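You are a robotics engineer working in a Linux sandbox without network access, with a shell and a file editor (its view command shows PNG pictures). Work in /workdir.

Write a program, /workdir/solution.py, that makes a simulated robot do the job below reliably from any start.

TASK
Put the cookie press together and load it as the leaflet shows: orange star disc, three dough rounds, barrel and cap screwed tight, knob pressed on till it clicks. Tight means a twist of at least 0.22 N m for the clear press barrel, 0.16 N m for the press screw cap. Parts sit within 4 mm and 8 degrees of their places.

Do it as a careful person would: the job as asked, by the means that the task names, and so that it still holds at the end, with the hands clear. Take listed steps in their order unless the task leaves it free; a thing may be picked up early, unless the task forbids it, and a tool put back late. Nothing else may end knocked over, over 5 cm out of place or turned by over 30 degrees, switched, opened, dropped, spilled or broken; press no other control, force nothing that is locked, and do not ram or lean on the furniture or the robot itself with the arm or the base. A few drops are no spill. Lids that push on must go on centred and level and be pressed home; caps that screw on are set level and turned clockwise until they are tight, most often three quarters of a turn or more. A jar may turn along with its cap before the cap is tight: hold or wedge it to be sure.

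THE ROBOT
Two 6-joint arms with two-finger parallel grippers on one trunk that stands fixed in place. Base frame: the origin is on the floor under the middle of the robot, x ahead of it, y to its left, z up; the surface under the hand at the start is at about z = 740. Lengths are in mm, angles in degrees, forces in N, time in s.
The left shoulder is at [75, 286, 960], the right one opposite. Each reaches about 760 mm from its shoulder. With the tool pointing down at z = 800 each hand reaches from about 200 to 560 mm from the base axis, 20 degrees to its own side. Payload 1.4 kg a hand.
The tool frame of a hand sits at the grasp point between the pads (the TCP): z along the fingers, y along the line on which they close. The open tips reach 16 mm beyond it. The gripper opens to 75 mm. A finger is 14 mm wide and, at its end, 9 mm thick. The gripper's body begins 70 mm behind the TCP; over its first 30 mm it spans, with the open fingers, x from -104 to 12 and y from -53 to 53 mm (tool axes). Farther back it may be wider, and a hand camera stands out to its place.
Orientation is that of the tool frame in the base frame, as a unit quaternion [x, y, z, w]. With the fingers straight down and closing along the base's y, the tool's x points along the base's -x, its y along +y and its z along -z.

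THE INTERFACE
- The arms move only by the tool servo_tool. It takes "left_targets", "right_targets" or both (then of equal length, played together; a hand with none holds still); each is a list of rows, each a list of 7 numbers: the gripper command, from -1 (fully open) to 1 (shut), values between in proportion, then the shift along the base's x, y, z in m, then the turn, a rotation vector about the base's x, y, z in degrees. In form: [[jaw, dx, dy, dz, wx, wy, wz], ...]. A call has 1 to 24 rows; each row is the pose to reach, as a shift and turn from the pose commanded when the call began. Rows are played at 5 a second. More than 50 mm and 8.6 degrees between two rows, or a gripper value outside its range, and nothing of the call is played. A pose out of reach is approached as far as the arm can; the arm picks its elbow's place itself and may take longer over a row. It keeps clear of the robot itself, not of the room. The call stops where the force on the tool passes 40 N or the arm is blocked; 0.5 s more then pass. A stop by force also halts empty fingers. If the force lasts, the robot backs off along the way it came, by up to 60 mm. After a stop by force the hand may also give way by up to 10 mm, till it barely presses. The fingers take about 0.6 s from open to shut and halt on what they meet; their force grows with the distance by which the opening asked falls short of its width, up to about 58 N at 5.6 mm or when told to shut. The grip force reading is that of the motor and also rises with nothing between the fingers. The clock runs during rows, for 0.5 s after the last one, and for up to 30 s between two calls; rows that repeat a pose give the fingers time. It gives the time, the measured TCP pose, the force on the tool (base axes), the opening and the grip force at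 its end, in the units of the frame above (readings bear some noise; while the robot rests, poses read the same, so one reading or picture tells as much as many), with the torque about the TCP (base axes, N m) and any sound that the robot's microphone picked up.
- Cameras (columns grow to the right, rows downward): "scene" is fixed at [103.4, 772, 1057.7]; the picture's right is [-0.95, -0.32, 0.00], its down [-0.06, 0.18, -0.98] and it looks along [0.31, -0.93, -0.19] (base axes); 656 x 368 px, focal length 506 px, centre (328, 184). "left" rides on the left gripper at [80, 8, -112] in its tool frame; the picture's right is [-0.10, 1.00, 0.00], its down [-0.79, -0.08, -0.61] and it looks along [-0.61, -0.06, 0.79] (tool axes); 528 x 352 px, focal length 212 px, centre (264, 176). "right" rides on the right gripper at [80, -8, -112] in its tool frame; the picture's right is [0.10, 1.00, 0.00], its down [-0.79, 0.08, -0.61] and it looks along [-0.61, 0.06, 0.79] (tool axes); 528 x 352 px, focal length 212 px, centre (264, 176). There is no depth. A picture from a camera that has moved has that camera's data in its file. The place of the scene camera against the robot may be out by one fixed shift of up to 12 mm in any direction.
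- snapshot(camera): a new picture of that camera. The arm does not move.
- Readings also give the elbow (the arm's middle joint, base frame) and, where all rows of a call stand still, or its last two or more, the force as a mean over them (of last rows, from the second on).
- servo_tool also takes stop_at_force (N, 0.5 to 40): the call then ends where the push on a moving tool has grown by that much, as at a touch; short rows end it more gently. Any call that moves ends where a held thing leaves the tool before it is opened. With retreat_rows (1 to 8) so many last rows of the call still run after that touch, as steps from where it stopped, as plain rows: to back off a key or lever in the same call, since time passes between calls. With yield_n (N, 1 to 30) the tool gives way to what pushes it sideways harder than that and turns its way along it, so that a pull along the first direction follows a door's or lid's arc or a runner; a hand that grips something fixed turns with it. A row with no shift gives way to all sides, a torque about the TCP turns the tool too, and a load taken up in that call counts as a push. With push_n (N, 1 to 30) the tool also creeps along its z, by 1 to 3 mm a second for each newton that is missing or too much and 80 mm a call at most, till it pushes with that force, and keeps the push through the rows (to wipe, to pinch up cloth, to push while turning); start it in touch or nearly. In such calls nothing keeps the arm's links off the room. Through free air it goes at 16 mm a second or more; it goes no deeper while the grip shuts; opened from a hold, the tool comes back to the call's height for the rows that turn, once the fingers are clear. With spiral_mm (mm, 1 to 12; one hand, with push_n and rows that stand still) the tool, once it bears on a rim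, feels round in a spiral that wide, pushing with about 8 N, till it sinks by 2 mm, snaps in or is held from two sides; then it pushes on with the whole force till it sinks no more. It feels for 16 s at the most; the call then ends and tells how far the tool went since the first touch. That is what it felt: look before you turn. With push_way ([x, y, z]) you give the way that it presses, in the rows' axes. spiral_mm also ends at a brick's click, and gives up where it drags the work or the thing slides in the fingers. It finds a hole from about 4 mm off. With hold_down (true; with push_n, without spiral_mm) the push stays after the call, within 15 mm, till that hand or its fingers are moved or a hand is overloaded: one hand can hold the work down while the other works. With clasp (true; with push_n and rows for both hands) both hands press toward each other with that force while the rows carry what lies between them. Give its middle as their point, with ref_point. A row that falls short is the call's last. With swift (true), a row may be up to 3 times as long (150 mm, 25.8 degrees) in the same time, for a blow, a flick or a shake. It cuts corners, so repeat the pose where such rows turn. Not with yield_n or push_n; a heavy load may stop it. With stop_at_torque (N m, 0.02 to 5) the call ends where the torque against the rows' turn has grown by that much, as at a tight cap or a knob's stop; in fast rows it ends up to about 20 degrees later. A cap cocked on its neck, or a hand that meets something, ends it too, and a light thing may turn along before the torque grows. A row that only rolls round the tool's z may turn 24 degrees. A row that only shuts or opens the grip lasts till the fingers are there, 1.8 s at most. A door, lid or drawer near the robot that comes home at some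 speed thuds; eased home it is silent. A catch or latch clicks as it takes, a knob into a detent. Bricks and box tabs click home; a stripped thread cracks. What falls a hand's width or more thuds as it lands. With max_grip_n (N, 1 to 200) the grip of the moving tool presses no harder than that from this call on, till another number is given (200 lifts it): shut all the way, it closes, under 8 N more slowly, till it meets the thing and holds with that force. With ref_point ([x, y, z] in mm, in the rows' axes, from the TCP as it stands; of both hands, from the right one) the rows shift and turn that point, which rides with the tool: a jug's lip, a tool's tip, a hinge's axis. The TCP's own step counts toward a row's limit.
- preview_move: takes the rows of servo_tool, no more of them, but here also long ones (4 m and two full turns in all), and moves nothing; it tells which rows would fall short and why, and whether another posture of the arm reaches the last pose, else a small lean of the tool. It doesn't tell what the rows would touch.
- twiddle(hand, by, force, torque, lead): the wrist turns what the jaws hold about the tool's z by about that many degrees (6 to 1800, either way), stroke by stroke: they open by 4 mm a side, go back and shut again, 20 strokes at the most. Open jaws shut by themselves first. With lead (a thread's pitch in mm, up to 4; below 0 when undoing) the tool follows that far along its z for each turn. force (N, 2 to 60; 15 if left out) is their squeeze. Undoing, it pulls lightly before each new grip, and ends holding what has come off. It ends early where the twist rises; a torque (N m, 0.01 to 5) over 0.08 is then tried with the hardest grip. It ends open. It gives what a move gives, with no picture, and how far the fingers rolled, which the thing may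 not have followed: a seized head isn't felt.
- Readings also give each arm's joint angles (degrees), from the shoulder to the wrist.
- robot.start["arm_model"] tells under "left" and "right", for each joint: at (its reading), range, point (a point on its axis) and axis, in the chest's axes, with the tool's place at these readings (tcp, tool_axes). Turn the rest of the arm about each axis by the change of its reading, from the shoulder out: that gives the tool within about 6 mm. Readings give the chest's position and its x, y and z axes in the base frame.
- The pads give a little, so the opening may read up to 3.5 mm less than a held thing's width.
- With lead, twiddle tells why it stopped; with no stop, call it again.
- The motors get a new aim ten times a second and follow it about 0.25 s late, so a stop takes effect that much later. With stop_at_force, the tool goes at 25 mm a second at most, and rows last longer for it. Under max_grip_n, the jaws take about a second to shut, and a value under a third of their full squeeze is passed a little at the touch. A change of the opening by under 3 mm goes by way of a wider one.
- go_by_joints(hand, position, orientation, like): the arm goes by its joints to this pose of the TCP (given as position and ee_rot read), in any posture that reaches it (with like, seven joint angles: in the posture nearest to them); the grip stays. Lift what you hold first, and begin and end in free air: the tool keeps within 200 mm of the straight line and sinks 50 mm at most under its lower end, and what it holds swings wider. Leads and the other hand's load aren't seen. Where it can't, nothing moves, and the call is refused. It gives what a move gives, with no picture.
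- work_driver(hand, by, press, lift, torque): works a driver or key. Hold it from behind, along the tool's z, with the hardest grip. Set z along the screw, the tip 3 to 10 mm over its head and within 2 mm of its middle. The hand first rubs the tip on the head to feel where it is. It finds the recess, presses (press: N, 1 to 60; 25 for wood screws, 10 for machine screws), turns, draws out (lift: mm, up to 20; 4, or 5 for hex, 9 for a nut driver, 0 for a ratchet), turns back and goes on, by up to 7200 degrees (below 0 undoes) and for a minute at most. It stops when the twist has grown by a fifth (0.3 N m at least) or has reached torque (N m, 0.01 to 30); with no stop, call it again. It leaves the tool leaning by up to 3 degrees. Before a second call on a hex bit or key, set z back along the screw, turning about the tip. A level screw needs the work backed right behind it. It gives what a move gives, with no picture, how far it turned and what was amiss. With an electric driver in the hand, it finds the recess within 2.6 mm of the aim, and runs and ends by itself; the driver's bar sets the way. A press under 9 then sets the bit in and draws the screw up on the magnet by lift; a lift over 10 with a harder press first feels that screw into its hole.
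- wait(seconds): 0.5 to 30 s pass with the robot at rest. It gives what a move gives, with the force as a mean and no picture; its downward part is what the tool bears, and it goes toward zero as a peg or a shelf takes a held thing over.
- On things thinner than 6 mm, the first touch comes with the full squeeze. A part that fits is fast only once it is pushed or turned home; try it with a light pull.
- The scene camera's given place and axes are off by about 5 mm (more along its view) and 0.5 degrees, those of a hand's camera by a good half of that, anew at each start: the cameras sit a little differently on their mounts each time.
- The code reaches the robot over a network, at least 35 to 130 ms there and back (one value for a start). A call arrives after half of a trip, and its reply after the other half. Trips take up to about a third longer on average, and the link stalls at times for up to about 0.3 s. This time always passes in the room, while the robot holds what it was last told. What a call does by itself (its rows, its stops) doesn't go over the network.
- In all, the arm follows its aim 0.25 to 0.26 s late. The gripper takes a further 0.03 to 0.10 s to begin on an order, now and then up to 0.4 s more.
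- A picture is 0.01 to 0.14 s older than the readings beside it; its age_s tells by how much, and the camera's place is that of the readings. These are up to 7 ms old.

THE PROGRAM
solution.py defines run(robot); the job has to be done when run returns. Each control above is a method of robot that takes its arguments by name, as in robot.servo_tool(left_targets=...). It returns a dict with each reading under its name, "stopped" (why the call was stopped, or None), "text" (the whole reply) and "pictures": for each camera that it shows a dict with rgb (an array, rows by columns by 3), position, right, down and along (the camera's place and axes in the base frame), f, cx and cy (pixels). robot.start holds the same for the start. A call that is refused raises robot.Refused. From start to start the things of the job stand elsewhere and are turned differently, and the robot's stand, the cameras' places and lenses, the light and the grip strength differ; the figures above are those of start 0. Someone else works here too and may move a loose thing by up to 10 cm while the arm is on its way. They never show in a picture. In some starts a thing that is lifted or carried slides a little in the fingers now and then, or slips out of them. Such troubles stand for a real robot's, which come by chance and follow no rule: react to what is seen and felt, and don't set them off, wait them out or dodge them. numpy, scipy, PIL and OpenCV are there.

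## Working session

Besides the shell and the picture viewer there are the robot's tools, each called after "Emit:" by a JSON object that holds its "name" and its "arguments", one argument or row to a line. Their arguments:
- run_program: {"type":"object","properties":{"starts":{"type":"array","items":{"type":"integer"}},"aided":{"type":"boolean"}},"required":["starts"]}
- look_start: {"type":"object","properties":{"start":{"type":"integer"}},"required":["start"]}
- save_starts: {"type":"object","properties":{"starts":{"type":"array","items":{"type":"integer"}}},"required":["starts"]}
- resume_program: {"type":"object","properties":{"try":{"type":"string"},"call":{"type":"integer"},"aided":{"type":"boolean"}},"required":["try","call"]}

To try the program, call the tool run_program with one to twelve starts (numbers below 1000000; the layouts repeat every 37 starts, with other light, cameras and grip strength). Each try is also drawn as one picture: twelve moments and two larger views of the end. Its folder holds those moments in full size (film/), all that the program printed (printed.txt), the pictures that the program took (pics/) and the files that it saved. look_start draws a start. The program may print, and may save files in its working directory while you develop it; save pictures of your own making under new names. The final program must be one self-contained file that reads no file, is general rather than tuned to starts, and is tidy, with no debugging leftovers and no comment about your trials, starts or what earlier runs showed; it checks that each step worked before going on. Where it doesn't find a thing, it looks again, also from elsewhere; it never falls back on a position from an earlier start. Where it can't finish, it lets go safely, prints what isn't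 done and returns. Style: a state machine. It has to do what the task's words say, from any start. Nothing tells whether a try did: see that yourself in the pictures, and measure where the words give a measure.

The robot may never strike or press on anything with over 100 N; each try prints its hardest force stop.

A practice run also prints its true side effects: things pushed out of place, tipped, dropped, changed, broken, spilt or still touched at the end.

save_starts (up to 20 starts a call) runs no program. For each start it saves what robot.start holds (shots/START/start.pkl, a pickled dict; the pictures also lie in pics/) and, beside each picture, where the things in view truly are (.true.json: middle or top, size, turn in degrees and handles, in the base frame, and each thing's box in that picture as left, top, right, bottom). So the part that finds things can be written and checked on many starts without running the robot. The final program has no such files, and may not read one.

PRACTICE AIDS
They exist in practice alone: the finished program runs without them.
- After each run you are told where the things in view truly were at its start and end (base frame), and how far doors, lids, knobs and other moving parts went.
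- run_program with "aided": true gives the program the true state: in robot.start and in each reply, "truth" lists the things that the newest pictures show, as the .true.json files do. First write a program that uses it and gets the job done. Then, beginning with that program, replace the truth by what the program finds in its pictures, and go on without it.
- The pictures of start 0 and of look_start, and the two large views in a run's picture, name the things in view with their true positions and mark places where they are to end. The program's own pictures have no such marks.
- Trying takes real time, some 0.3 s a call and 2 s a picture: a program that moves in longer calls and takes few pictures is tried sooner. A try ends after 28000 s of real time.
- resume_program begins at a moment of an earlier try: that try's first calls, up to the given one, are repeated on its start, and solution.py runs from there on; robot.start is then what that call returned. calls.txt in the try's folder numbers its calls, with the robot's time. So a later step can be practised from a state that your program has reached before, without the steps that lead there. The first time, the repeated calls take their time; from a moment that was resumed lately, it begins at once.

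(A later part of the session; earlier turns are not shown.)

View /workdir/tmp/m.png

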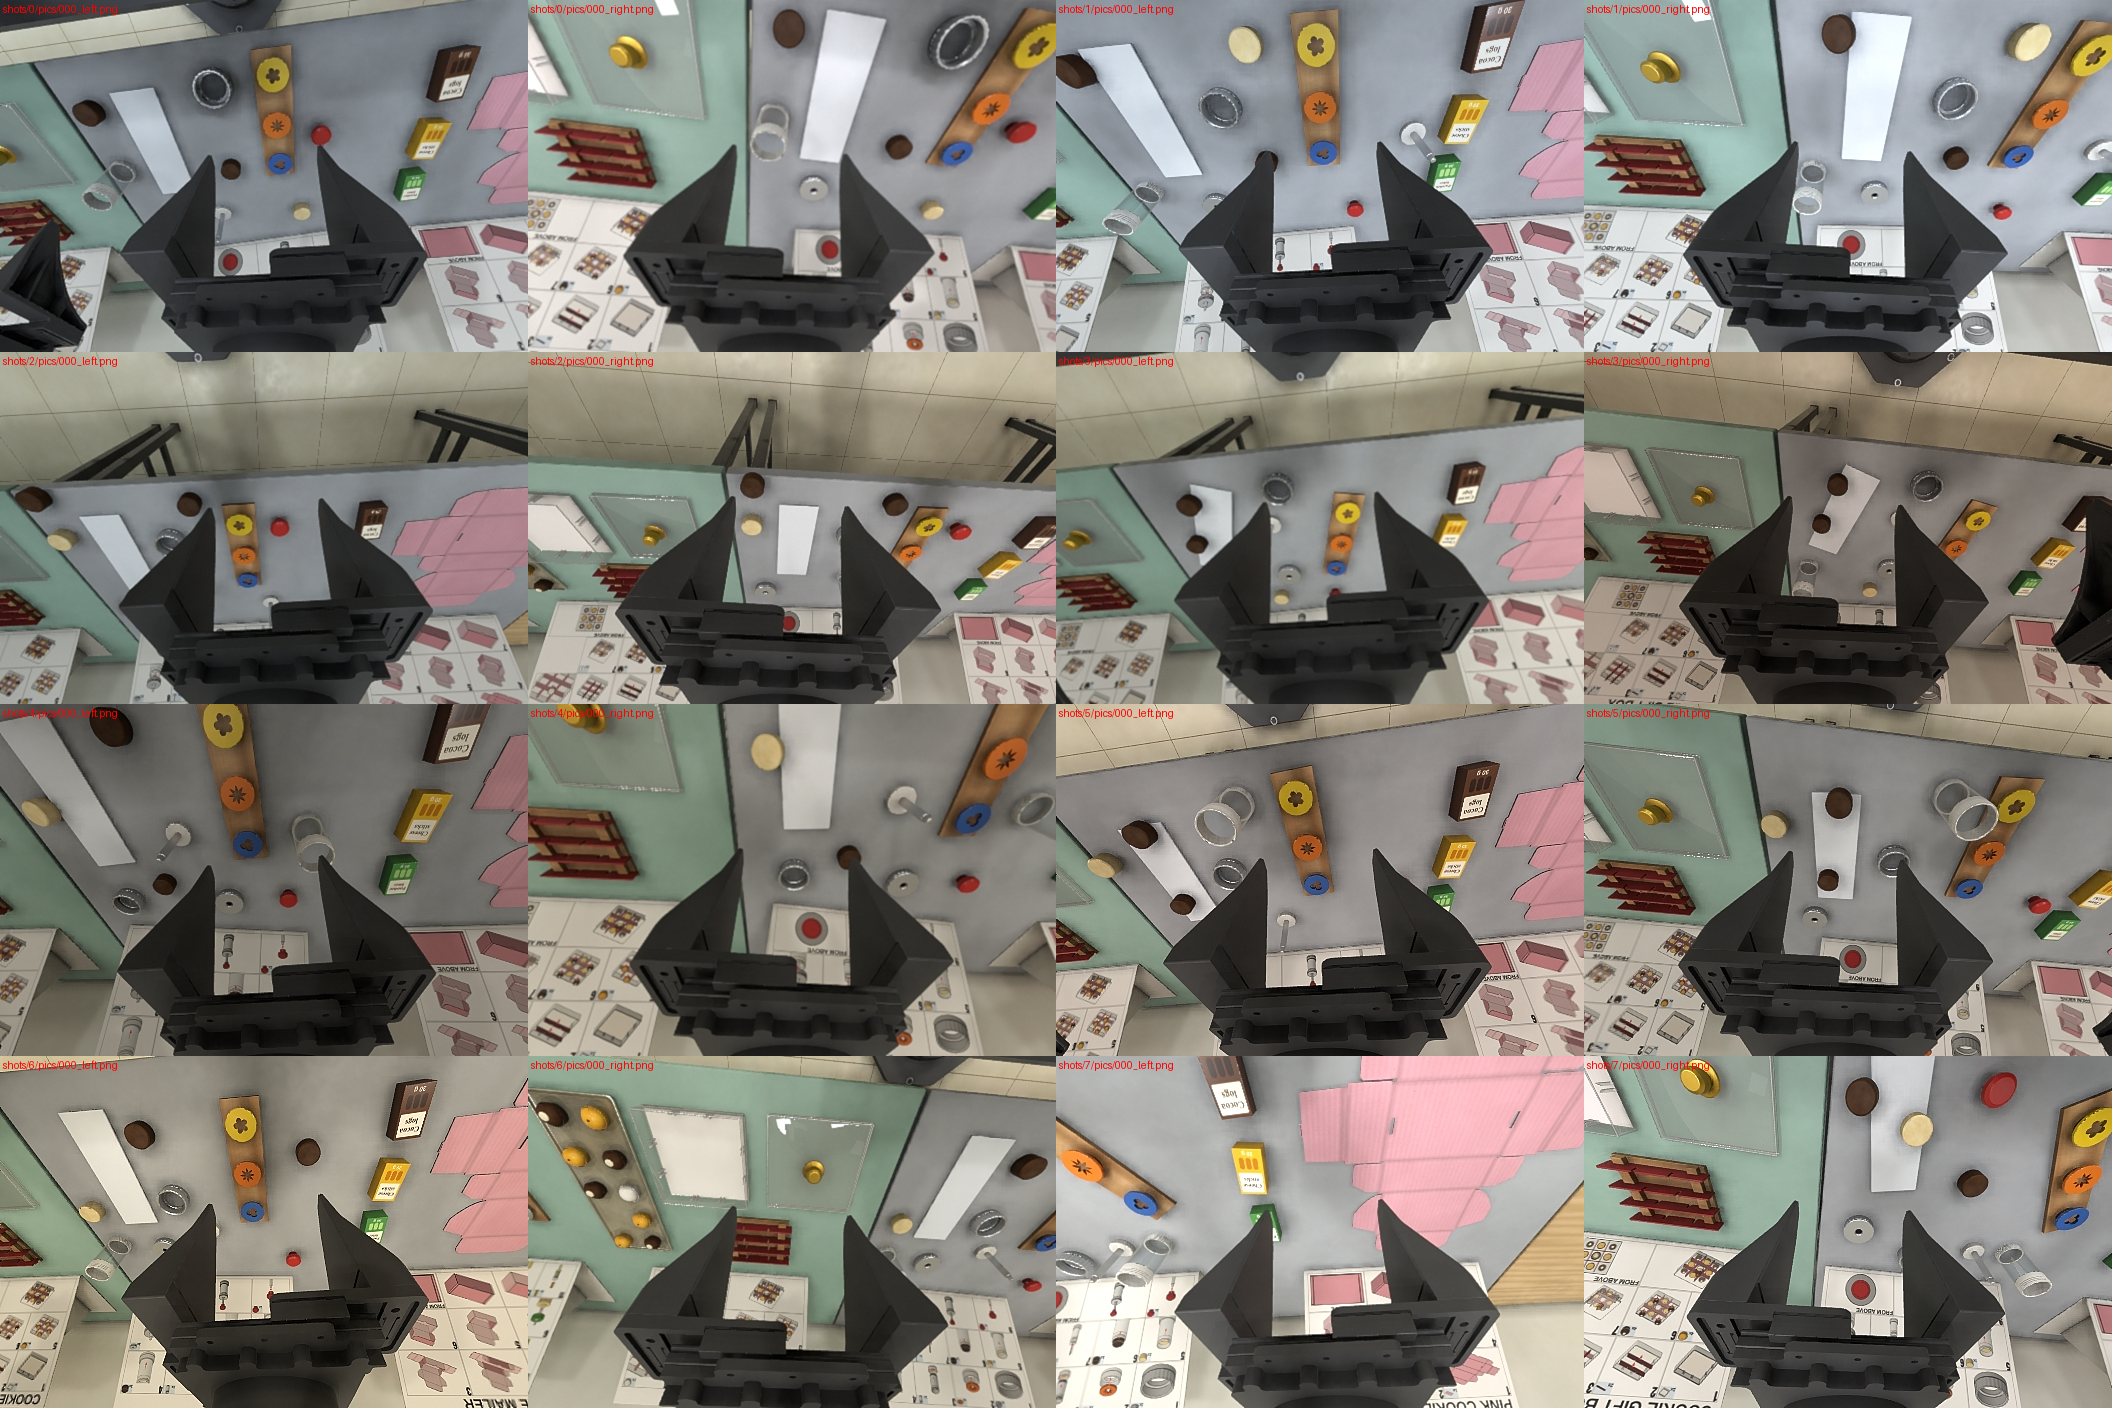

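View /workdir/tmp/m2.png

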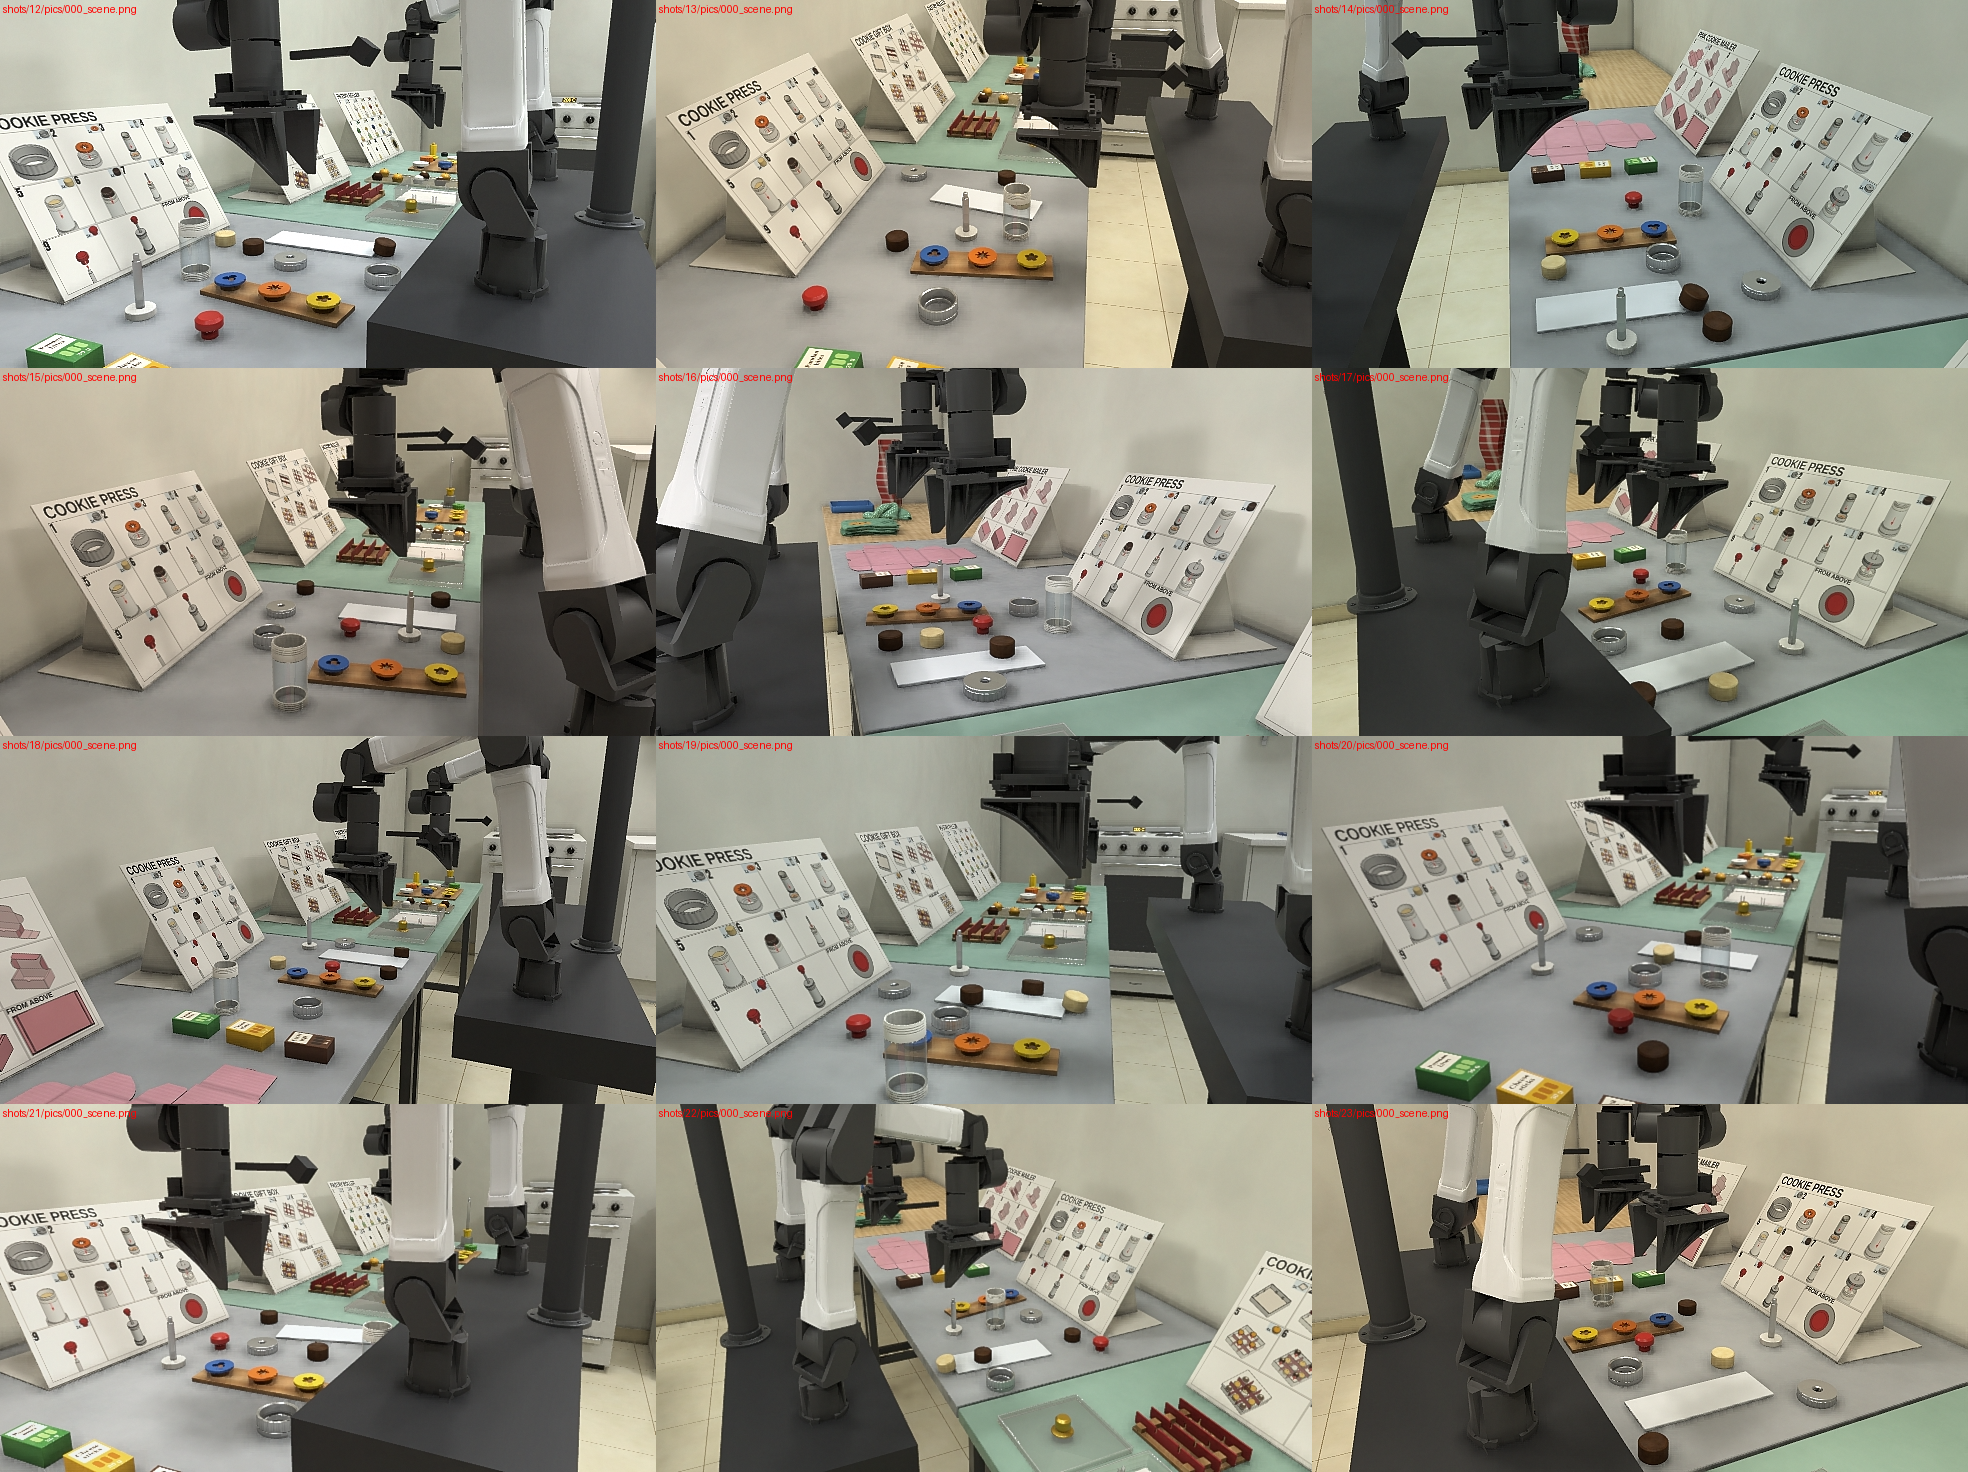

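```bash
cd /workdir && cat > solution.py <<'E'
import numpy as np, time, os, sys, pickle
from scipy.spatial.transform import Rotation as Rot
def run(robot):
    print(os.getcwd(), os.listdir('.'), sys.version, os.cpu_count())
    try: print(os.listdir('/workdir'))
    except Exception as e: print(e)
    print([a for a in dir(robot) if not a.startswith('_')])
    t=time.time()
    r=robot.servo_tool(right_targets=[[-1,0,0.01*i,-0.02*i,0,0,0] for i in range(1,6)])
    print(time.time()-t, r['text'], list(r['pictures'].keys()), r.keys())
    t=time.time()
    r=robot.wait(seconds=1)
    print(time.time()-t, r['text'], list(r['pictures'].keys()))
    t=time.time()
    r=robot.snapshot(camera='right')
    print(time.time()-t, r['text'], list(r['pictures'].keys()), r.keys())
    print(r.get('truth'))
    t=time.time()
    r=robot.preview_move(right_targets=[[-1,0.3,0,0,0,0,0]])
    print(time.time()-t, r)
    t=time.time()
    r=robot.go_by_joints(hand='right',position=[380,-150,900],orientation=[0,1,0,0])
    print(time.time()-t, r['text'], list(r['pictures'].keys()))
    t=time.time()
    r=robot.servo_tool(right_targets=[[1,0,0,0,0,0,0]]*4)
    print(time.time()-t, r['text'], list(r['pictures'].keys()))
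    r=robot.snapshot(camera='right')
    r=robot.snapshot(camera='scene')
    t=time.time()
    r=robot.servo_tool(right_targets=[[0,0,0,0,0,0,0]]*24)
    print(time.time()-t, r['text'], list(r['pictures'].keys()))
    r=robot.snapshot(camera='right')
E
```

```text
(no output)
```

Emit:
{"name": "run_program", "arguments": {
  "starts": [0],
  "aided": true
}}

```text
start 0: the program ran to its end; ended at 12 s after 10 calls; force stops 0; side effects: none; picture: runs/004_start0/film.png
truly, at the start (base frame, mm): press foot ring middle [264.0, -4.0, 752.0], turned -59.0 degrees; orange star disc middle [335.0, 92.0, 760.0], turned -90.0 degrees; cocoa dough round middle [421.0, -8.0, 752.0], turned 149.0 degrees; vanilla dough round middle [561.0, 133.0, 752.0], turned -63.0 degrees; cocoa dough round middle [279.0, -217.0, 752.0], turned 153.0 degrees; press plunger middle [548.0, -55.0, 785.0], turned 136.0 degrees; clear press barrel middle [401.0, -227.0, 787.0], turned -16.0 degrees; press screw cap middle [539.0, -134.0, 748.0], turned -99.0 degrees; red press knob middle [364.0, 168.0, 754.0], turned 154.0 degrees; yellow flower disc middle [255.0, 92.0, 760.0], turned -90.0 degrees; small white board middle [363.0, -136.0, 743.0], turned -90.0 degrees; wooden disc rest middle [335.0, 92.0, 749.0], turned -90.0 degrees; blue clover disc middle [415.0, 91.0, 760.0], turned -90.0 degrees; clear square lid middle [333.0, -422.0, 760.0], turned -90.0 degrees; brown carton middle [288.0, 364.0, 754.0], turned -86.0 degrees; yellow carton middle [398.0, 364.0, 754.0], turned -95.0 degrees
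truly, at the end (base frame, mm): press foot ring middle [264.0, -4.0, 752.0], turned -59.0 degrees; orange star disc middle [335.0, 92.0, 760.0], turned -90.0 degrees; cocoa dough round middle [421.0, -8.0, 752.0], turned 149.0 degrees; vanilla dough round middle [561.0, 133.0, 752.0], turned -63.0 degrees; cocoa dough round middle [279.0, -217.0, 752.0], turned 153.0 degrees; press plunger middle [548.0, -55.0, 785.0], turned 136.0 degrees; clear press barrel middle [401.0, -227.0, 787.0], turned -16.0 degrees; press screw cap middle [539.0, -134.0, 748.0], turned -99.0 degrees; red press knob middle [364.0, 168.0, 754.0], turned 154.0 degrees; small white board middle [363.0, -136.0, 743.0], turned -90.0 degrees; yellow flower disc middle [255.0, 92.0, 760.0], turned -90.0 degrees; wooden disc rest middle [335.0, 92.0, 749.0], turned -90.0 degrees; blue clover disc middle [415.0, 91.0, 760.0], turned -90.0 degrees; clear square lid middle [333.0, -422.0, 760.0], turned -90.0 degrees; brown carton middle [288.0, 364.0, 754.0], turned -86.0 degrees; yellow carton middle [398.0, 364.0, 754.0], turned -95.0 degrees
], 'yaw': -95.0, 'tilt': 0, 'foot_top_z': [740.0, 768.0]}], 'pictures': {}}
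1.1481573581695557 t: 4.2
left_position: [263.5, 69.5, 989.6]
left_ee_rot: [0.001, 1.0, -0.003, -0.002]
left_wrist_force: [-0.6, 0.6, -0.4]
left_torque: [0.02, -0.02, 0.01]
left_gripper_width: 75.2
left_gripper_force: 0.0
left_joint angles: [42.8, 14.5, 0.0, 86.1, 79.3, 89.7, 42.8]
left_elbow: [122.6, 241.6, 1216.4]
right_position: [378.9, -149.3, 900.3]
right_ee_rot: [0.002, 1.0, 0.002, -0.002]
right_wrist_force: [-5.7, -1.6, -1.9]
right_torque: [0.01, -0.03, -0.07]
right_gripper_width: 75.1
right_gripper_force: 0.1
right_joint angles: [22.4, 28.6, 0.0, 86.9, 64.6, 89.7, 22.6]
right_elbow: [196.2, -244.2, 1191.8]
chest position: [-0.1, 0.2, 960.0]
chest axes: [[1.0, 0.0, 0.0], [0.0, 1.0, 0.0], [0.0, 0.0, 1.0]] []
1.7960877418518066 t: 6.0
left_position: [263.3, 69.4, 989.6]
left_ee_rot: [0.001, 1.0, -0.003, -0.002]
left_wrist_force: [0.6, 0.3, 0.3]
left_mean force: [0.13, 0.01, 0.21]
left_torque: [0.01, -0.05, 0.02]
left_gripper_width: 75.2
left_gripper_force: 0.2
left_joint angles: [42.9, 14.5, 0.0, 86.1, 79.3, 89.7, 42.8]
left_elbow: [122.6, 241.6, 1216.4]
right_position: [379.3, -149.7, 900.6]
right_ee_rot: [0.0, 1.0, 0.001, 0.0]
right_wrist_force: [0.6, 0.8, -0.2]
right_mean force: [0.04, 0.22, 0.51]
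right_torque: [0.02, 0.02, 0.01]
right_gripper_width: 0.0
right_gripper_force: 44.4
right_joint angles: [22.5, 28.6, 0.0, 86.9, 64.5, 89.9, 22.5]
right_elbow: [196.2, -244.2, 1191.8]
right joints allow a turn about the tool's z of: [90.0, -140.0]
chest position: [-0.1, 0.2, 960.0]
chest axes: [[1.0, 0.0, 0.0], [0.0, 1.0, 0.0], [0.0, 0.0, 1.0]] []
4.979718446731567 t: 11.7
left_position: [263.3, 69.4, 989.6]
left_ee_rot: [0.001, 1.0, -0.003, -0.001]
left_wrist_force: [0.0, -0.5, 0.4]
left_mean force: [-0.06, 0.0, -0.12]
left_torque: [0.0, 0.05, 0.01]
left_gripper_width: 75.2
left_gripper_force: 0.1
left_joint angles: [42.9, 14.5, 0.0, 86.1, 79.3, 89.7, 42.8]
left_elbow: [122.6, 241.6, 1216.4]
right_position: [379.4, -149.6, 900.4]
right_ee_rot: [0.0, 1.0, 0.001, 0.0]
right_wrist_force: [0.5, 0.4, 0.4]
right_mean force: [0.19, 0.27, 0.23]
right_torque: [-0.04, 0.0, -0.01]
right_gripper_width: 38.0
right_gripper_force: 0.1
right_joint angles: [22.5, 28.6, 0.0, 86.9, 64.5, 89.9, 22.5]
right_elbow: [196.2, -244.2, 1191.8]
right joints allow a turn about the tool's z of: [90.0, -140.0]
chest position: [-0.1, 0.2, 960.0]
chest axes: [[1.0, 0.0, 0.0], [0.0, 1.0, 0.0], [0.0, 0.0, 1.0]] []
```

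```bash
cd /workdir && ls -R runs/004_start0 | head -60; cut -c1-900 runs/004_start0/printed.txt | head -90; cat runs/004_start0/calls.txt
```

```text
runs/004_start0:
calls.txt
film
film.png
pics
printed.txt
solution.py

runs/004_start0/film:
00_0s.png
01_0s.png
02_6s.png
03_6s.png
04_6s.png
05_6s.png
06_6s.png
07_12s.png
08_12s.png
09_12s.png
10_12s.png
11_12s.png

runs/004_start0/pics:
000_left.json
000_left.png
000_right.json
000_right.png
000_scene.json
000_scene.png
003_right.json
003_right.png
008_right.json
008_right.png
009_scene.json
009_scene.png
012_right.json
012_right.png
/workdir/runs/004_start0 ['.link', 'solution.py', 'printed.txt', 'pics'] 3.13.15 (main, Aug  5 2026, 12:25:43) [GCC 15.3.0] 2
['shots', 'solution.py', 'dev', 'tmp', 'pics', 'start0', 'runs']
['Refused', 'start']
1.7131309509277344 t: 1.6
left_position: [263.3, 69.4, 989.6]
left_ee_rot: [0.001, 1.0, -0.003, -0.002]
left_wrist_force: [-0.8, -0.5, -0.5]
left_torque: [-0.03, 0.04, 0.02]
left_gripper_width: 75.2
left_gripper_force: 0.1
left_joint angles: [42.9, 14.5, 0.0, 86.1, 79.3, 89.7, 42.8]
left_elbow: [122.6, 241.6, 1216.4]
right_position: [339.8, -153.3, 861.6]
right_ee_rot: [0.001, 1.0, 0.003, 0.0]
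right_wrist_force: [-0.1, -0.9, 0.5]
right_torque: [0.02, 0.01, 0.02]
right_gripper_width: 75.1
right_gripper_force: 0.1
right_joint angles: [24.2, 23.1, 0.0, 104.2, 52.5, 89.7, 24.3]
right_elbow: [173.9, -249.4, 1204.9]
right joints allow a turn about the tool's z of: [90.0, -150.0]
chest position: [-0.1, 0.2, 960.0]
chest axes: [[1.0, 0.0, 0.0], [0.0, 1.0, 0.0], [0.0, 0.0, 1.0]] [] dict_keys(['stopped', 'text', 't', 'left_position', 'left_ee_rot', 'left_wrist_force', 'left_torque', 'left_gripper_width', 'left_gripper_force', 'left_joint angles', 'left_elbow', 'right_position', 'right_ee_rot', 'right_wrist_force', 'right_torque', 'right_gripper_width', 'right_gripper_force', 'right_joint angles', 'right_elbow', "right joints allow a turn about the tool's z of", 'chest position', 'chest axes', 'truth', 'pictures'])
1.4245645999908447 t: 3.1
left_position: [263.3, 69.4, 989.6]
left_ee_rot: [0.001, 1.0, -0.003, -0.002]
left_wrist_force: [0.9, 0.4, -0.3]
left_mean force: [-0.11, -0.05, -0.06]
left_torque: [0.03, 0.0, 0.0]
left_gripper_width: 75.2
left_gripper_force: 0.0
left_joint angles: [42.9, 14.5, 0.0, 86.1, 79.3, 89.7, 42.8]
left_elbow: [122.6, 241.6, 1216.4]
right_position: [339.8, -153.4, 861.6]
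right_ee_rot: [0.001, 1.0, 0.003, 0.0]
right_wrist_force: [1.4, -0.6, -0.1]
right_mean force: [-0.07, -0.18, 0.68]
right_torque: [0.0, 0.0, 0.01]
right_gripper_width: 75.1
right_gripper_force: 0.1
right_joint angles: [24.2, 23.1, 0.0, 104.2, 52.5, 89.7, 24.3]
right_elbow: [173.9, -249.4, 1204.9]
chest position: [-0.1, 0.2, 960.0]
chest axes: [[1.0, 0.0, 0.0], [0.0, 1.0, 0.0], [0.0, 0.0, 1.0]] []
1.2178542613983154 taken ['right'] dict_keys(['stopped', 'text', 'taken', 'truth', 'pictures'])
[{'name': 'press foot ring', 'centre': [264.0, -4.0, 752.0], 'size': [58.0, 58.0, 24.0], 'yaw': -59.0, 'tilt': 0, 'foot_top_z': [740.0, 764.0]}, {'name': 'orange star disc', 'centre': [335.0, 92.0, 760.0], 'size': [48.0, 48.0, 5.0], 'yaw': -90.0, 'tilt': 0, 'foot_top_z': [758.0, 763.0]}, {'name': 'cocoa dough round', 'centre': [421.0, -8.0, 752.0], 'size': [40.0, 40.0, 24.0], 'yaw': 149.0, 'tilt': 0, 'foot_top_z': [740.0, 764.0]}, {'name': 'vanilla dough round', 'centre': [561.0, 133.0, 752.0], 'size': [40.0, 40.0, 24.0], 'yaw': -63.0, 'tilt': 0, 'foot_top_z': [740.0, 764.0]}, {'name': 'cocoa dough round', 'centre': [279.0, -217.0, 752.0], 'size': [40.0, 40.0, 24.0], 'yaw': 153.0, 'tilt': 0, 'foot_top_z': [740.0, 764.0]}, {'name': 'press plunger', 'centre': [548.0, -55.0, 785.0], 'size': [41.0, 41.0, 90.0], 'yaw': 136.0, 'tilt': 0, 'foot_top_z': [740.0, 830.0]}, {'name': 'clear press bar
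0.33782052993774414 {'stopped': None, 'text': 'right hand would fall short: row 1 (row 1: joint 4 at its end (1 is at the shoulder); short by 127.0 mm and 0.0 degrees; no clear posture reaches the last pose from here)', 'right hand would fall short': 'row 1 (row 1: joint 4 at its end (1 is at the shoulder); short by 127.0 mm and 0.0 degrees; no clear posture reaches the last pose from here)', 'truth': [{'name': 'press foot ring', 'centre': [264.0, -4.0, 752.0], 'size': [58.0, 58.0, 24.0], 'yaw': -59.0, 'tilt': 0, 'foot_top_z': [740.0, 764.0]}, {'name': 'orange star disc', 'centre': [335.0, 92.0, 760.0], 'size': [48.0, 48.0, 5.0], 'yaw': -90.0, 'tilt': 0, 'foot_top_z': [758.0, 763.0]}, {'name': 'cocoa dough round', 'centre': [421.0, -8.0, 752.0], 'size': [40.0, 40.0, 24.0], 'yaw': 149.0, 'tilt': 0, 'foot_top_z': [740.0, 764.0]}, {'name': 'vanilla dough round', 'centre': [561.0, 133.0, 752
1.1481573581695557 t: 4.2
left_position: [263.5, 69.5, 989.6]
left_ee_rot: [0.001, 1.0, -0.003, -0.002]
left_wrist_force: [-0.6, 0.6, -0.4]
left_torque: [0.02, -0.02, 0.01]
left_gripper_width: 75.2
left_gripper_force: 0.0
left_joint angles: [42.8, 14.5, 0.0, 86.1, 79.3, 89.7, 42.8]
left_elbow: [122.6, 241.6, 1216.4]
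right_position: [378.9, -149.3, 900.3]
right_ee_rot: [0.002, 1.0, 0.002, -0.002]
right_wrist_force: [-5.7, -1.6, -1.9]
right_torque: [0.01, -0.03, -0.07]
right_gripper_width: 75.1
right_gripper_force: 0.1
right_joint angles: [22.4, 28.6, 0.0, 86.9, 64.6, 89.7, 22.6]
right_elbow: [196.2, -244.2, 1191.8]
chest position: [-0.1, 0.2, 960.0]
chest axes: [[1.0, 0.0, 0.0], [0.0, 1.0, 0.0], [0.0, 0.0, 1.0]] []
1.7960877418518066 t: 6.0
left_position: [263.3, 69.4, 989.6]
left_ee_rot: [0.001, 1.0, -0.003, -0.002]
left_wrist_force: [0.6, 0.3, 0.3]
left_mean force: [0.13, 0.01, 0.21]
left_torque: [0.01, -0.05, 0.02]
left_gripper_width: 75.2
left_gripper_force: 0.2
left_joint angles: [42.9, 14.5, 0.0, 86.1, 79.3, 89.7, 42.8]
left_elbow: [122.6, 241.6, 1216.4]
right_position: [379.3, -149.7, 900.6]
right_ee_rot: [0.0, 1.0, 0.001, 0.0]
right_wrist_force: [0.6, 0.8, -0.2]
right_mean force: [0.04, 0.22, 0.51]
right_torque: [0.02, 0.02, 0.01]
right_gripper_width: 0.0
right_gripper_force: 44.4
right_joint angles: [22.5, 28.6, 0.0, 86.9, 64.5, 89.9, 22.5]
right_elbow: [196.2, -244.2, 1191.8]
right joints allow a turn about the tool's z of: [90.0, -140.0]
chest position: [-0.1, 0.2, 960.0]
chest axes: [[1.0, 0.0, 0.0], [0.0, 1.0, 0.0], [0.0, 0.0, 1.0]] []
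4.979718446731567 t: 11.7
left_position: [263.3, 69.4, 989.6]
1 1.6 s servo_tool
2 3.1 s wait
3 3.2 s snapshot
4 3.3 s preview_move
5 4.2 s go_by_joints
6 6.0 s servo_tool
7 6.0 s snapshot
8 6.1 s snapshot
9 11.7 s servo_tool
10 11.8 s snapshot
```

View /workdir/runs/004_start0/film.png

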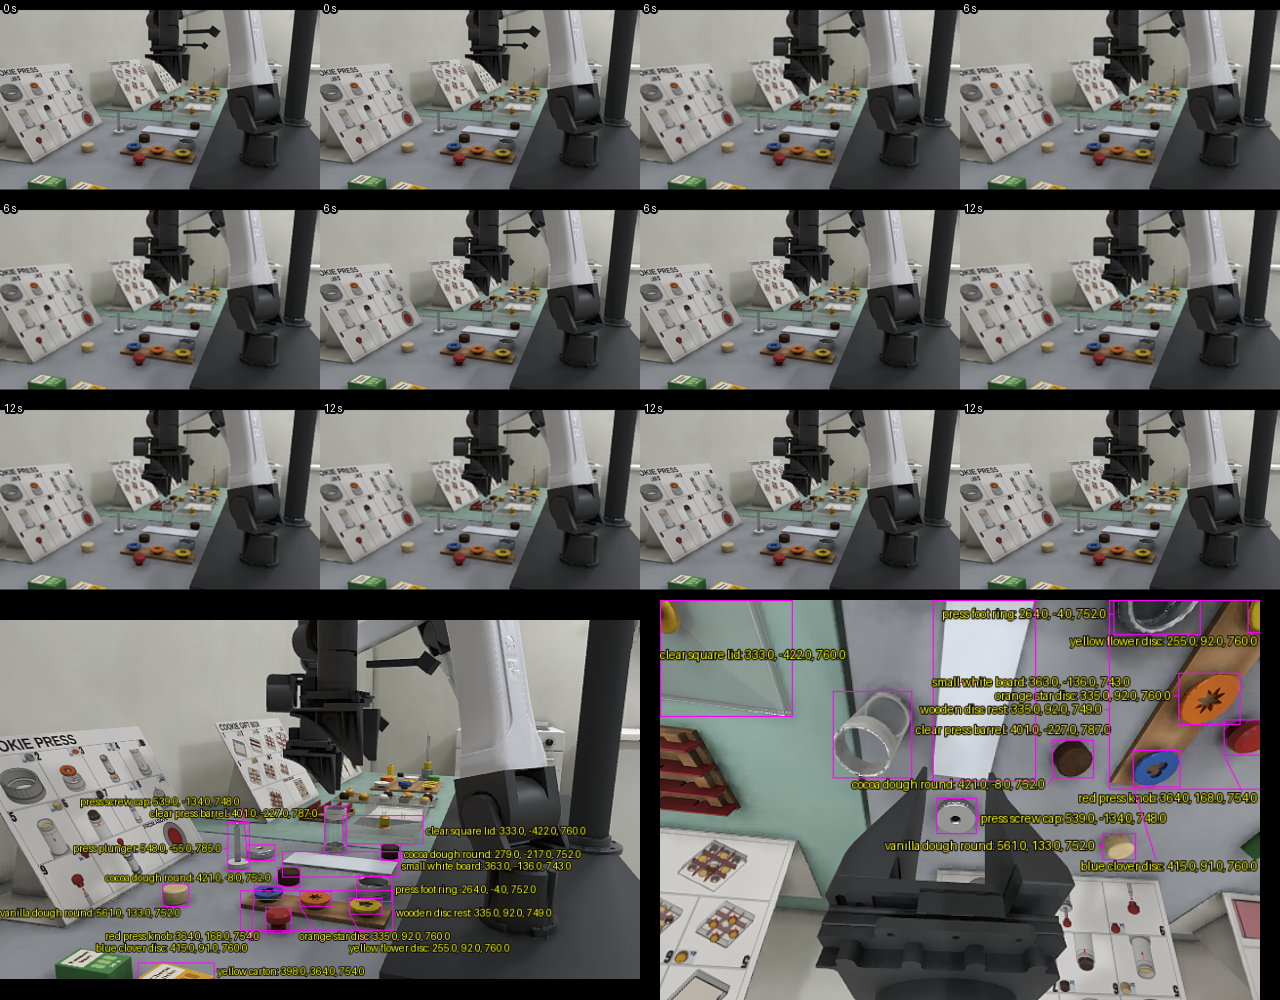

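```bash
cd /workdir && cat > dev/kin0.py <<'E'
import pickle,numpy as np
from scipy.spatial.transform import Rotation as Rot
np.set_printoptions(precision=2,suppress=True,linewidth=160)
def zero(m,q0=None):
    at=np.array(m['at']);P=np.array(m['point']);A=np.array(m['axis'],float)
    tcp=np.array(m['tcp']);R=np.array(m['tool_axes']).T
    tgt=np.array([0,0,0,90,0,90,0.])
    for j in range(7):
        if j==2: continue
        r=Rot.from_rotvec(A[j]/np.linalg.norm(A[j])*np.radians(tgt[j]-at[j])).as_matrix()
        for k in range(j+1,7):
            P[k]=P[j]+r@(P[k]-P[j]);A[k]=r@A[k]
        tcp=P[j]+r@(tcp-P[j]);R=r@R
    return P,A,tcp,R
for s in (0,1,2,7):
    d=pickle.load(open(f'shots/{s}/start.pkl','rb'))
    for h in ('left','right'):
        P,A,t,R=zero(d['arm_model'][h])
        if s==0: print(s,h);print(np.hstack([P,A]));print(t);print(R)
for s in range(40):
    d=pickle.load(open(f'shots/{s}/start.pkl','rb'))
    o=[]
    for h in ('left','right'):
        p=d['pictures'][h];R=Rot.from_quat(d[h+'_ee_rot']).as_matrix()
        o.append(f"{R.T@(p['position']-d[h+'_position'])} {R.T@p['along']} f{p['f']} {np.array(d[h+'_position']).round()}")
    print(s,*o,d['pictures']['scene']['position'].round(),d['pictures']['scene']['f'],d['chest position'])
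E
python3 dev/kin0.py
```

```text
0 left
[[ 60.   300.   -40.9    0.     0.    -1.  ]
 [ 79.95 299.96   0.     0.     1.     0.  ]
 [ 79.95 299.96   0.     0.     0.     0.  ]
 [ 79.96 299.97 263.99   0.     1.     0.  ]
 [325.02 300.04 324.02   0.     1.     0.  ]
 [399.11 299.98 363.48   0.    -0.     1.  ]
 [434.32 300.03 323.99  -1.    -0.     0.  ]]
[565.33 300.   279.91]
[[-0. -0.  1.]
 [-0.  1.  0.]
 [-1. -0. -0.]]
0 right
[[  60.   -300.    -40.9     0.      0.      1.  ]
 [  80.03 -300.      0.     -0.      1.      0.  ]
 [  80.03 -300.      0.      0.      0.      0.  ]
 [  79.98 -299.95  263.98   -0.      1.     -0.  ]
 [ 325.02 -299.94  323.97   -0.      1.     -0.  ]
 [ 399.04 -299.93  363.45   -0.     -0.     -1.  ]
 [ 434.32 -299.96  323.99    1.      0.     -0.  ]]
[ 565.33 -299.96  280.02]
[[-0. -0.  1.]
 [-0.  1.  0.]
 [-1. -0. -0.]]
0 [  79.54    7.67 -111.19] [-0.61 -0.06  0.79] f211.8 [263.  69. 990.] [  80.01   -8.14 -111.56] [-0.61  0.06  0.79] f211.8 [ 338. -204.  961.] [ 103.  772. 1058.] 505.5 [-0.1, 0.2, 960.0]
1 [  80.73    7.93 -111.23] [-0.61 -0.06  0.79] f211.8 [319.  95. 961.] [  80.08   -7.54 -111.38] [-0.61  0.06  0.79] f211.8 [ 324. -224.  961.] [  -57. -1069.  1297.] 505.5 [0.1, 0.0, 960.1]
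2 [  80.62    8.02 -111.12] [-0.61 -0.06  0.79] f211.8 [330. 218. 960.] [  79.77   -7.57 -111.58] [-0.61  0.06  0.79] f211.8 [ 307. -126.  961.] [ 131.  778. 1042.] 505.5 [-0.1, -0.0, 959.9]
3 [  80.67    7.74 -111.02] [-0.61 -0.06  0.79] f211.8 [269.  50. 996.] [  79.76   -7.39 -111.71] [-0.61  0.06  0.79] f211.8 [ 280. -183. 1020.] [ 259. -830. 1220.] 505.5 [-0.0, -0.0, 959.9]
4 [  79.77    7.14 -111.01] [-0.61 -0.06  0.79] f211.8 [302. 141. 961.] [  80.46   -7.79 -111.41] [-0.61  0.06  0.79] f211.8 [ 352. -177.  960.] [  69.  765. 1122.] 505.5 [0.1, -0.2, 960.0]
5 [  80.42    7.76 -111.17] [-0.61 -0.06  0.79] f211.8 [304. 139. 961.] [  80.16   -7.52 -111.4 ] [-0.61  0.06  0.79] f211.8 [ 308. -125.  960.] [  49.  751. 1110.] 505.5 [0.0, 0.0, 959.9]
6 [  80.67    7.88 -111.23] [-0.61 -0.06  0.79] f211.8 [ 294.  157. 1000.] [  79.97   -7.48 -111.51] [-0.61  0.06  0.79] f211.8 [ 264. -457. 1013.] [ 131. 1030. 1305.] 505.5 [-0.0, -0.1, 960.0]
7 [  79.21    7.95 -111.19] [-0.61 -0.06  0.79] f211.8 [296. 410. 959.] [  80.08   -8.34 -111.52] [-0.61  0.06  0.79] f211.8 [ 319. -277.  961.] [ 215. -776. 1203.] 500.7 [0.1, 0.0, 960.1]
8 [  80.29    7.81 -111.52] [-0.61 -0.06  0.79] f211.8 [283. 429. 996.] [  80.11   -7.51 -111.57] [-0.61  0.06  0.79] f211.8 [ 292. -161.  986.] [ 251. -716. 1128.] 505.5 [-0.0, 0.0, 959.9]
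9 [  80.24    7.17 -111.36] [-0.61 -0.06  0.79] f211.8 [286. 426. 960.] [  80.27   -7.88 -111.34] [-0.61  0.06  0.79] f211.8 [ 310. -243.  984.] [  138. -1111.  1228.] 505.5 [0.1, -0.1, 960.2]
10 [  80.56    7.55 -111.31] [-0.61 -0.06  0.79] f211.8 [289. 419. 960.] [  80.08   -7.46 -111.86] [-0.61  0.06  0.79] f211.8 [ 341. -197.  960.] [-242. -912. 1267.] 505.5 [-0.0, 0.1, 959.9]
11 [  80.      7.24 -111.25] [-0.61 -0.06  0.79] f211.8 [308. 125. 961.] [  80.49   -7.82 -111.74] [-0.61  0.06  0.79] f211.8 [ 296. -151. 1022.] [  -5. -710. 1200.] 505.5 [0.1, -0.2, 959.8]
12 [  80.21    8.03 -111.5 ] [-0.61 -0.06  0.79] f211.8 [299. 301. 961.] [  79.71   -8.02 -111.44] [-0.61  0.06  0.79] f211.8 [ 299. -398.  959.] [  20.  810. 1056.] 505.5 [0.2, -0.0, 960.1]
13 [  80.06    8.02 -111.31] [-0.61 -0.06  0.79] f211.8 [309. 247. 961.] [  80.05   -7.83 -111.23] [-0.61  0.06  0.79] f211.8 [272. -10. 960.] [ 323.  873. 1238.] 505.5 [0.0, 0.0, 959.9]
14 [  79.92    7.45 -111.36] [-0.61 -0.06  0.79] f211.8 [266.  60. 961.] [  80.47   -7.98 -111.23] [-0.61  0.06  0.79] f211.8 [ 314. -239.  999.] [ 345. -834. 1199.] 505.5 [-0.1, 0.1, 960.0]
15 [  79.85    7.34 -111.68] [-0.61 -0.06  0.79] f211.8 [271.  39. 961.] [  80.76   -7.8  -111.21] [-0.61  0.06  0.79] f211.8 [ 328. -221.  961.] [ 181.  726. 1137.] 505.5 [-0.2, -0.1, 960.0]
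16 [  79.52    7.84 -110.91] [-0.61 -0.06  0.79] f211.8 [308. 247. 986.] [  80.23   -8.3  -111.48] [-0.61  0.06  0.79] f211.8 [320. -88. 961.] [ 171. -712. 1050.] 505.5 [-0.0, 0.0, 959.8]
17 [  80.21    8.01 -111.51] [-0.61 -0.06  0.79] f211.8 [318. 101. 962.] [  80.14   -7.27 -111.49] [-0.61  0.06  0.79] f211.8 [ 307. -130.  961.] [ -50. -752. 1134.] 505.5 [0.0, -0.0, 959.9]
18 [  80.69    7.89 -111.35] [-0.61 -0.06  0.79] f211.8 [328. 217. 960.] [  79.98   -7.54 -111.38] [-0.61  0.06  0.79] f211.8 [ 299. -404.  959.] [  81. 1086. 1150.] 505.5 [0.1, -0.0, 960.0]
19 [  79.43    7.54 -111.2 ] [-0.61 -0.06  0.79] f211.8 [ 302.  253. 1013.] [  80.26   -8.5  -111.67] [-0.61  0.06  0.79] f211.8 [ 295. -410.  957.] [ 286.  803. 1070.] 505.5 [0.0, 0.1, 959.9]
20 [  79.49    7.36 -111.44] [-0.61 -0.06  0.79] f211.8 [332. 214. 998.] [  80.49   -7.92 -111.3 ] [-0.61  0.06  0.79] f211.8 [ 273. -446. 1004.] [ 178.  746. 1096.] 505.5 [-0.0, 0.0, 960.0]
21 [  79.8     7.61 -111.17] [-0.61 -0.06  0.79] f211.8 [304. 309. 961.] [  80.11   -7.95 -111.68] [-0.61  0.06  0.79] f211.8 [ 300. -396.  956.] [ -49.  800. 1095.] 505.5 [-0.1, -0.1, 960.1]
22 [  80.02    7.11 -111.37] [-0.61 -0.06  0.79] f211.8 [289. 418. 959.] [  80.3    -7.75 -111.63] [-0.61  0.06  0.79] f211.8 [ 290. -165.  995.] [  29. -968. 1304.] 505.5 [-0.1, -0.2, 960.1]
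23 [  80.44    6.99 -111.47] [-0.61 -0.06  0.79] f211.8 [306. 131. 961.] [  80.37   -8.1  -111.52] [-0.61  0.06  0.79] f211.8 [ 310. -120.  960.] [   4. -761. 1166.] 505.5 [-0.1, -0.1, 960.0]
24 [  80.59    7.54 -111.46] [-0.61 -0.06  0.79] f211.8 [267.  58. 984.] [  80.48   -7.29 -111.25] [-0.61  0.06  0.79] f211.8 [ 305. -250.  961.] [ 204.  751. 1130.] 505.5 [0.0, -0.1, 960.0]
25 [  80.44    7.87 -111.19] [-0.61 -0.06  0.79] f211.8 [323.  83. 961.] [  80.19   -7.85 -111.79] [-0.61  0.06  0.79] f211.8 [ 251. -471. 1004.] [ 258. -949. 1060.] 505.5 [-0.0, -0.1, 960.0]
26 [  80.32    6.96 -110.87] [-0.61 -0.06  0.79] f211.8 [328. 218. 981.] [  80.6    -7.79 -111.48] [-0.61  0.06  0.79] f211.8 [272. -29. 961.] [  61. -653. 1156.] 505.5 [-0.0, 0.1, 960.0]
27 [  80.24    8.18 -111.61] [-0.61 -0.06  0.79] f211.8 [324.  84. 960.] [  79.95   -7.41 -111.25] [-0.61  0.06  0.79] f211.8 [ 332. -212.  961.] [  19.  701. 1046.] 505.5 [0.0, 0.1, 959.9]
28 [  80.41    7.32 -111.25] [-0.61 -0.06  0.79] f211.8 [262. 462. 983.] [  80.24   -7.71 -111.66] [-0.61  0.06  0.79] f211.8 [ 250. -106. 1013.] [  37. -631. 1072.] 505.5 [0.1, -0.2, 960.0]
29 [  79.55    7.18 -111.6 ] [-0.61 -0.06  0.79] f211.8 [304. 137. 961.] [  80.26   -7.94 -111.78] [-0.61  0.06  0.79] f211.8 [ 306. -132.  960.] [  41. 1060. 1382.] 505.5 [0.0, -0.1, 960.0]
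30 [  79.81    7.38 -110.93] [-0.61 -0.06  0.79] f211.8 [324. 226. 961.] [  80.49   -7.94 -111.36] [-0.61  0.06  0.79] f211.8 [ 315. -110.  961.] [  73. 1084. 1345.] 505.5 [0.2, 0.1, 960.1]
31 [  79.76    8.62 -111.3 ] [-0.61 -0.06  0.79] f211.8 [ 324.  226. 1000.] [  79.93   -7.99 -111.48] [-0.61  0.06  0.79] f211.8 [266. -66. 990.] [ 137.  880. 1078.] 505.5 [0.1, -0.1, 960.1]
32 [  79.47    7.42 -111.43] [-0.61 -0.06  0.79] f211.8 [268.  55. 960.] [  80.45   -8.04 -111.4 ] [-0.61  0.06  0.79] f211.8 [ 370. -230.  959.] [  75. -886. 1104.] 505.5 [0.1, 0.0, 959.9]
33 [  79.64    7.64 -111.23] [-0.61 -0.06  0.79] f211.8 [323.  90. 961.] [  80.36   -7.91 -111.59] [-0.61  0.06  0.79] f211.8 [ 310. -244.  961.] [  91. -819. 1112.] 505.5 [0.2, 0.1, 960.1]
34 [  80.63    7.47 -111.2 ] [-0.61 -0.06  0.79] f211.8 [272.  34. 961.] [  80.12   -7.03 -111.58] [-0.61  0.06  0.79] f211.8 [ 290. -267.  961.] [ 262. -928. 1041.] 505.5 [-0.0, -0.0, 959.9]
35 [  80.48    8.22 -111.14] [-0.61 -0.06  0.79] f211.8 [328. 221. 961.] [  80.08   -7.43 -111.61] [-0.61  0.06  0.79] f211.8 [320. -95. 960.] [ 130.  796. 1043.] 505.5 [-0.0, -0.0, 960.0]
36 [  80.59    7.86 -111.15] [-0.61 -0.06  0.79] f211.8 [292. 371. 961.] [  79.72   -7.15 -111.46] [-0.61  0.06  0.79] f211.8 [273. -11. 961.] [ -13.  846. 1067.] 505.5 [0.0, -0.0, 959.9]
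37 [  80.53    7.91 -111.25] [-0.61 -0.06  0.79] f211.8 [266.  58. 962.] [  79.93   -7.34 -111.5 ] [-0.61  0.06  0.79] f211.8 [ 342. -198.  960.] [ 277. -832. 1165.] 505.5 [-0.2, -0.2, 960.0]
38 [  80.13    7.11 -110.95] [-0.61 -0.06  0.79] f211.8 [265.  63. 961.] [  80.3    -7.84 -111.62] [-0.61  0.06  0.79] f211.8 [ 365. -231.  960.] [  38.  726. 1137.] 505.5 [0.2, 0.1, 959.9]
39 [  80.22    7.06 -111.07] [-0.61 -0.06  0.79] f211.8 [340. 200. 961.] [  80.44   -7.42 -111.58] [-0.61  0.06  0.79] f211.8 [ 275. -443. 1001.] [ 268.  743. 1176.] 505.5 [0.2, -0.0, 960.0]
```

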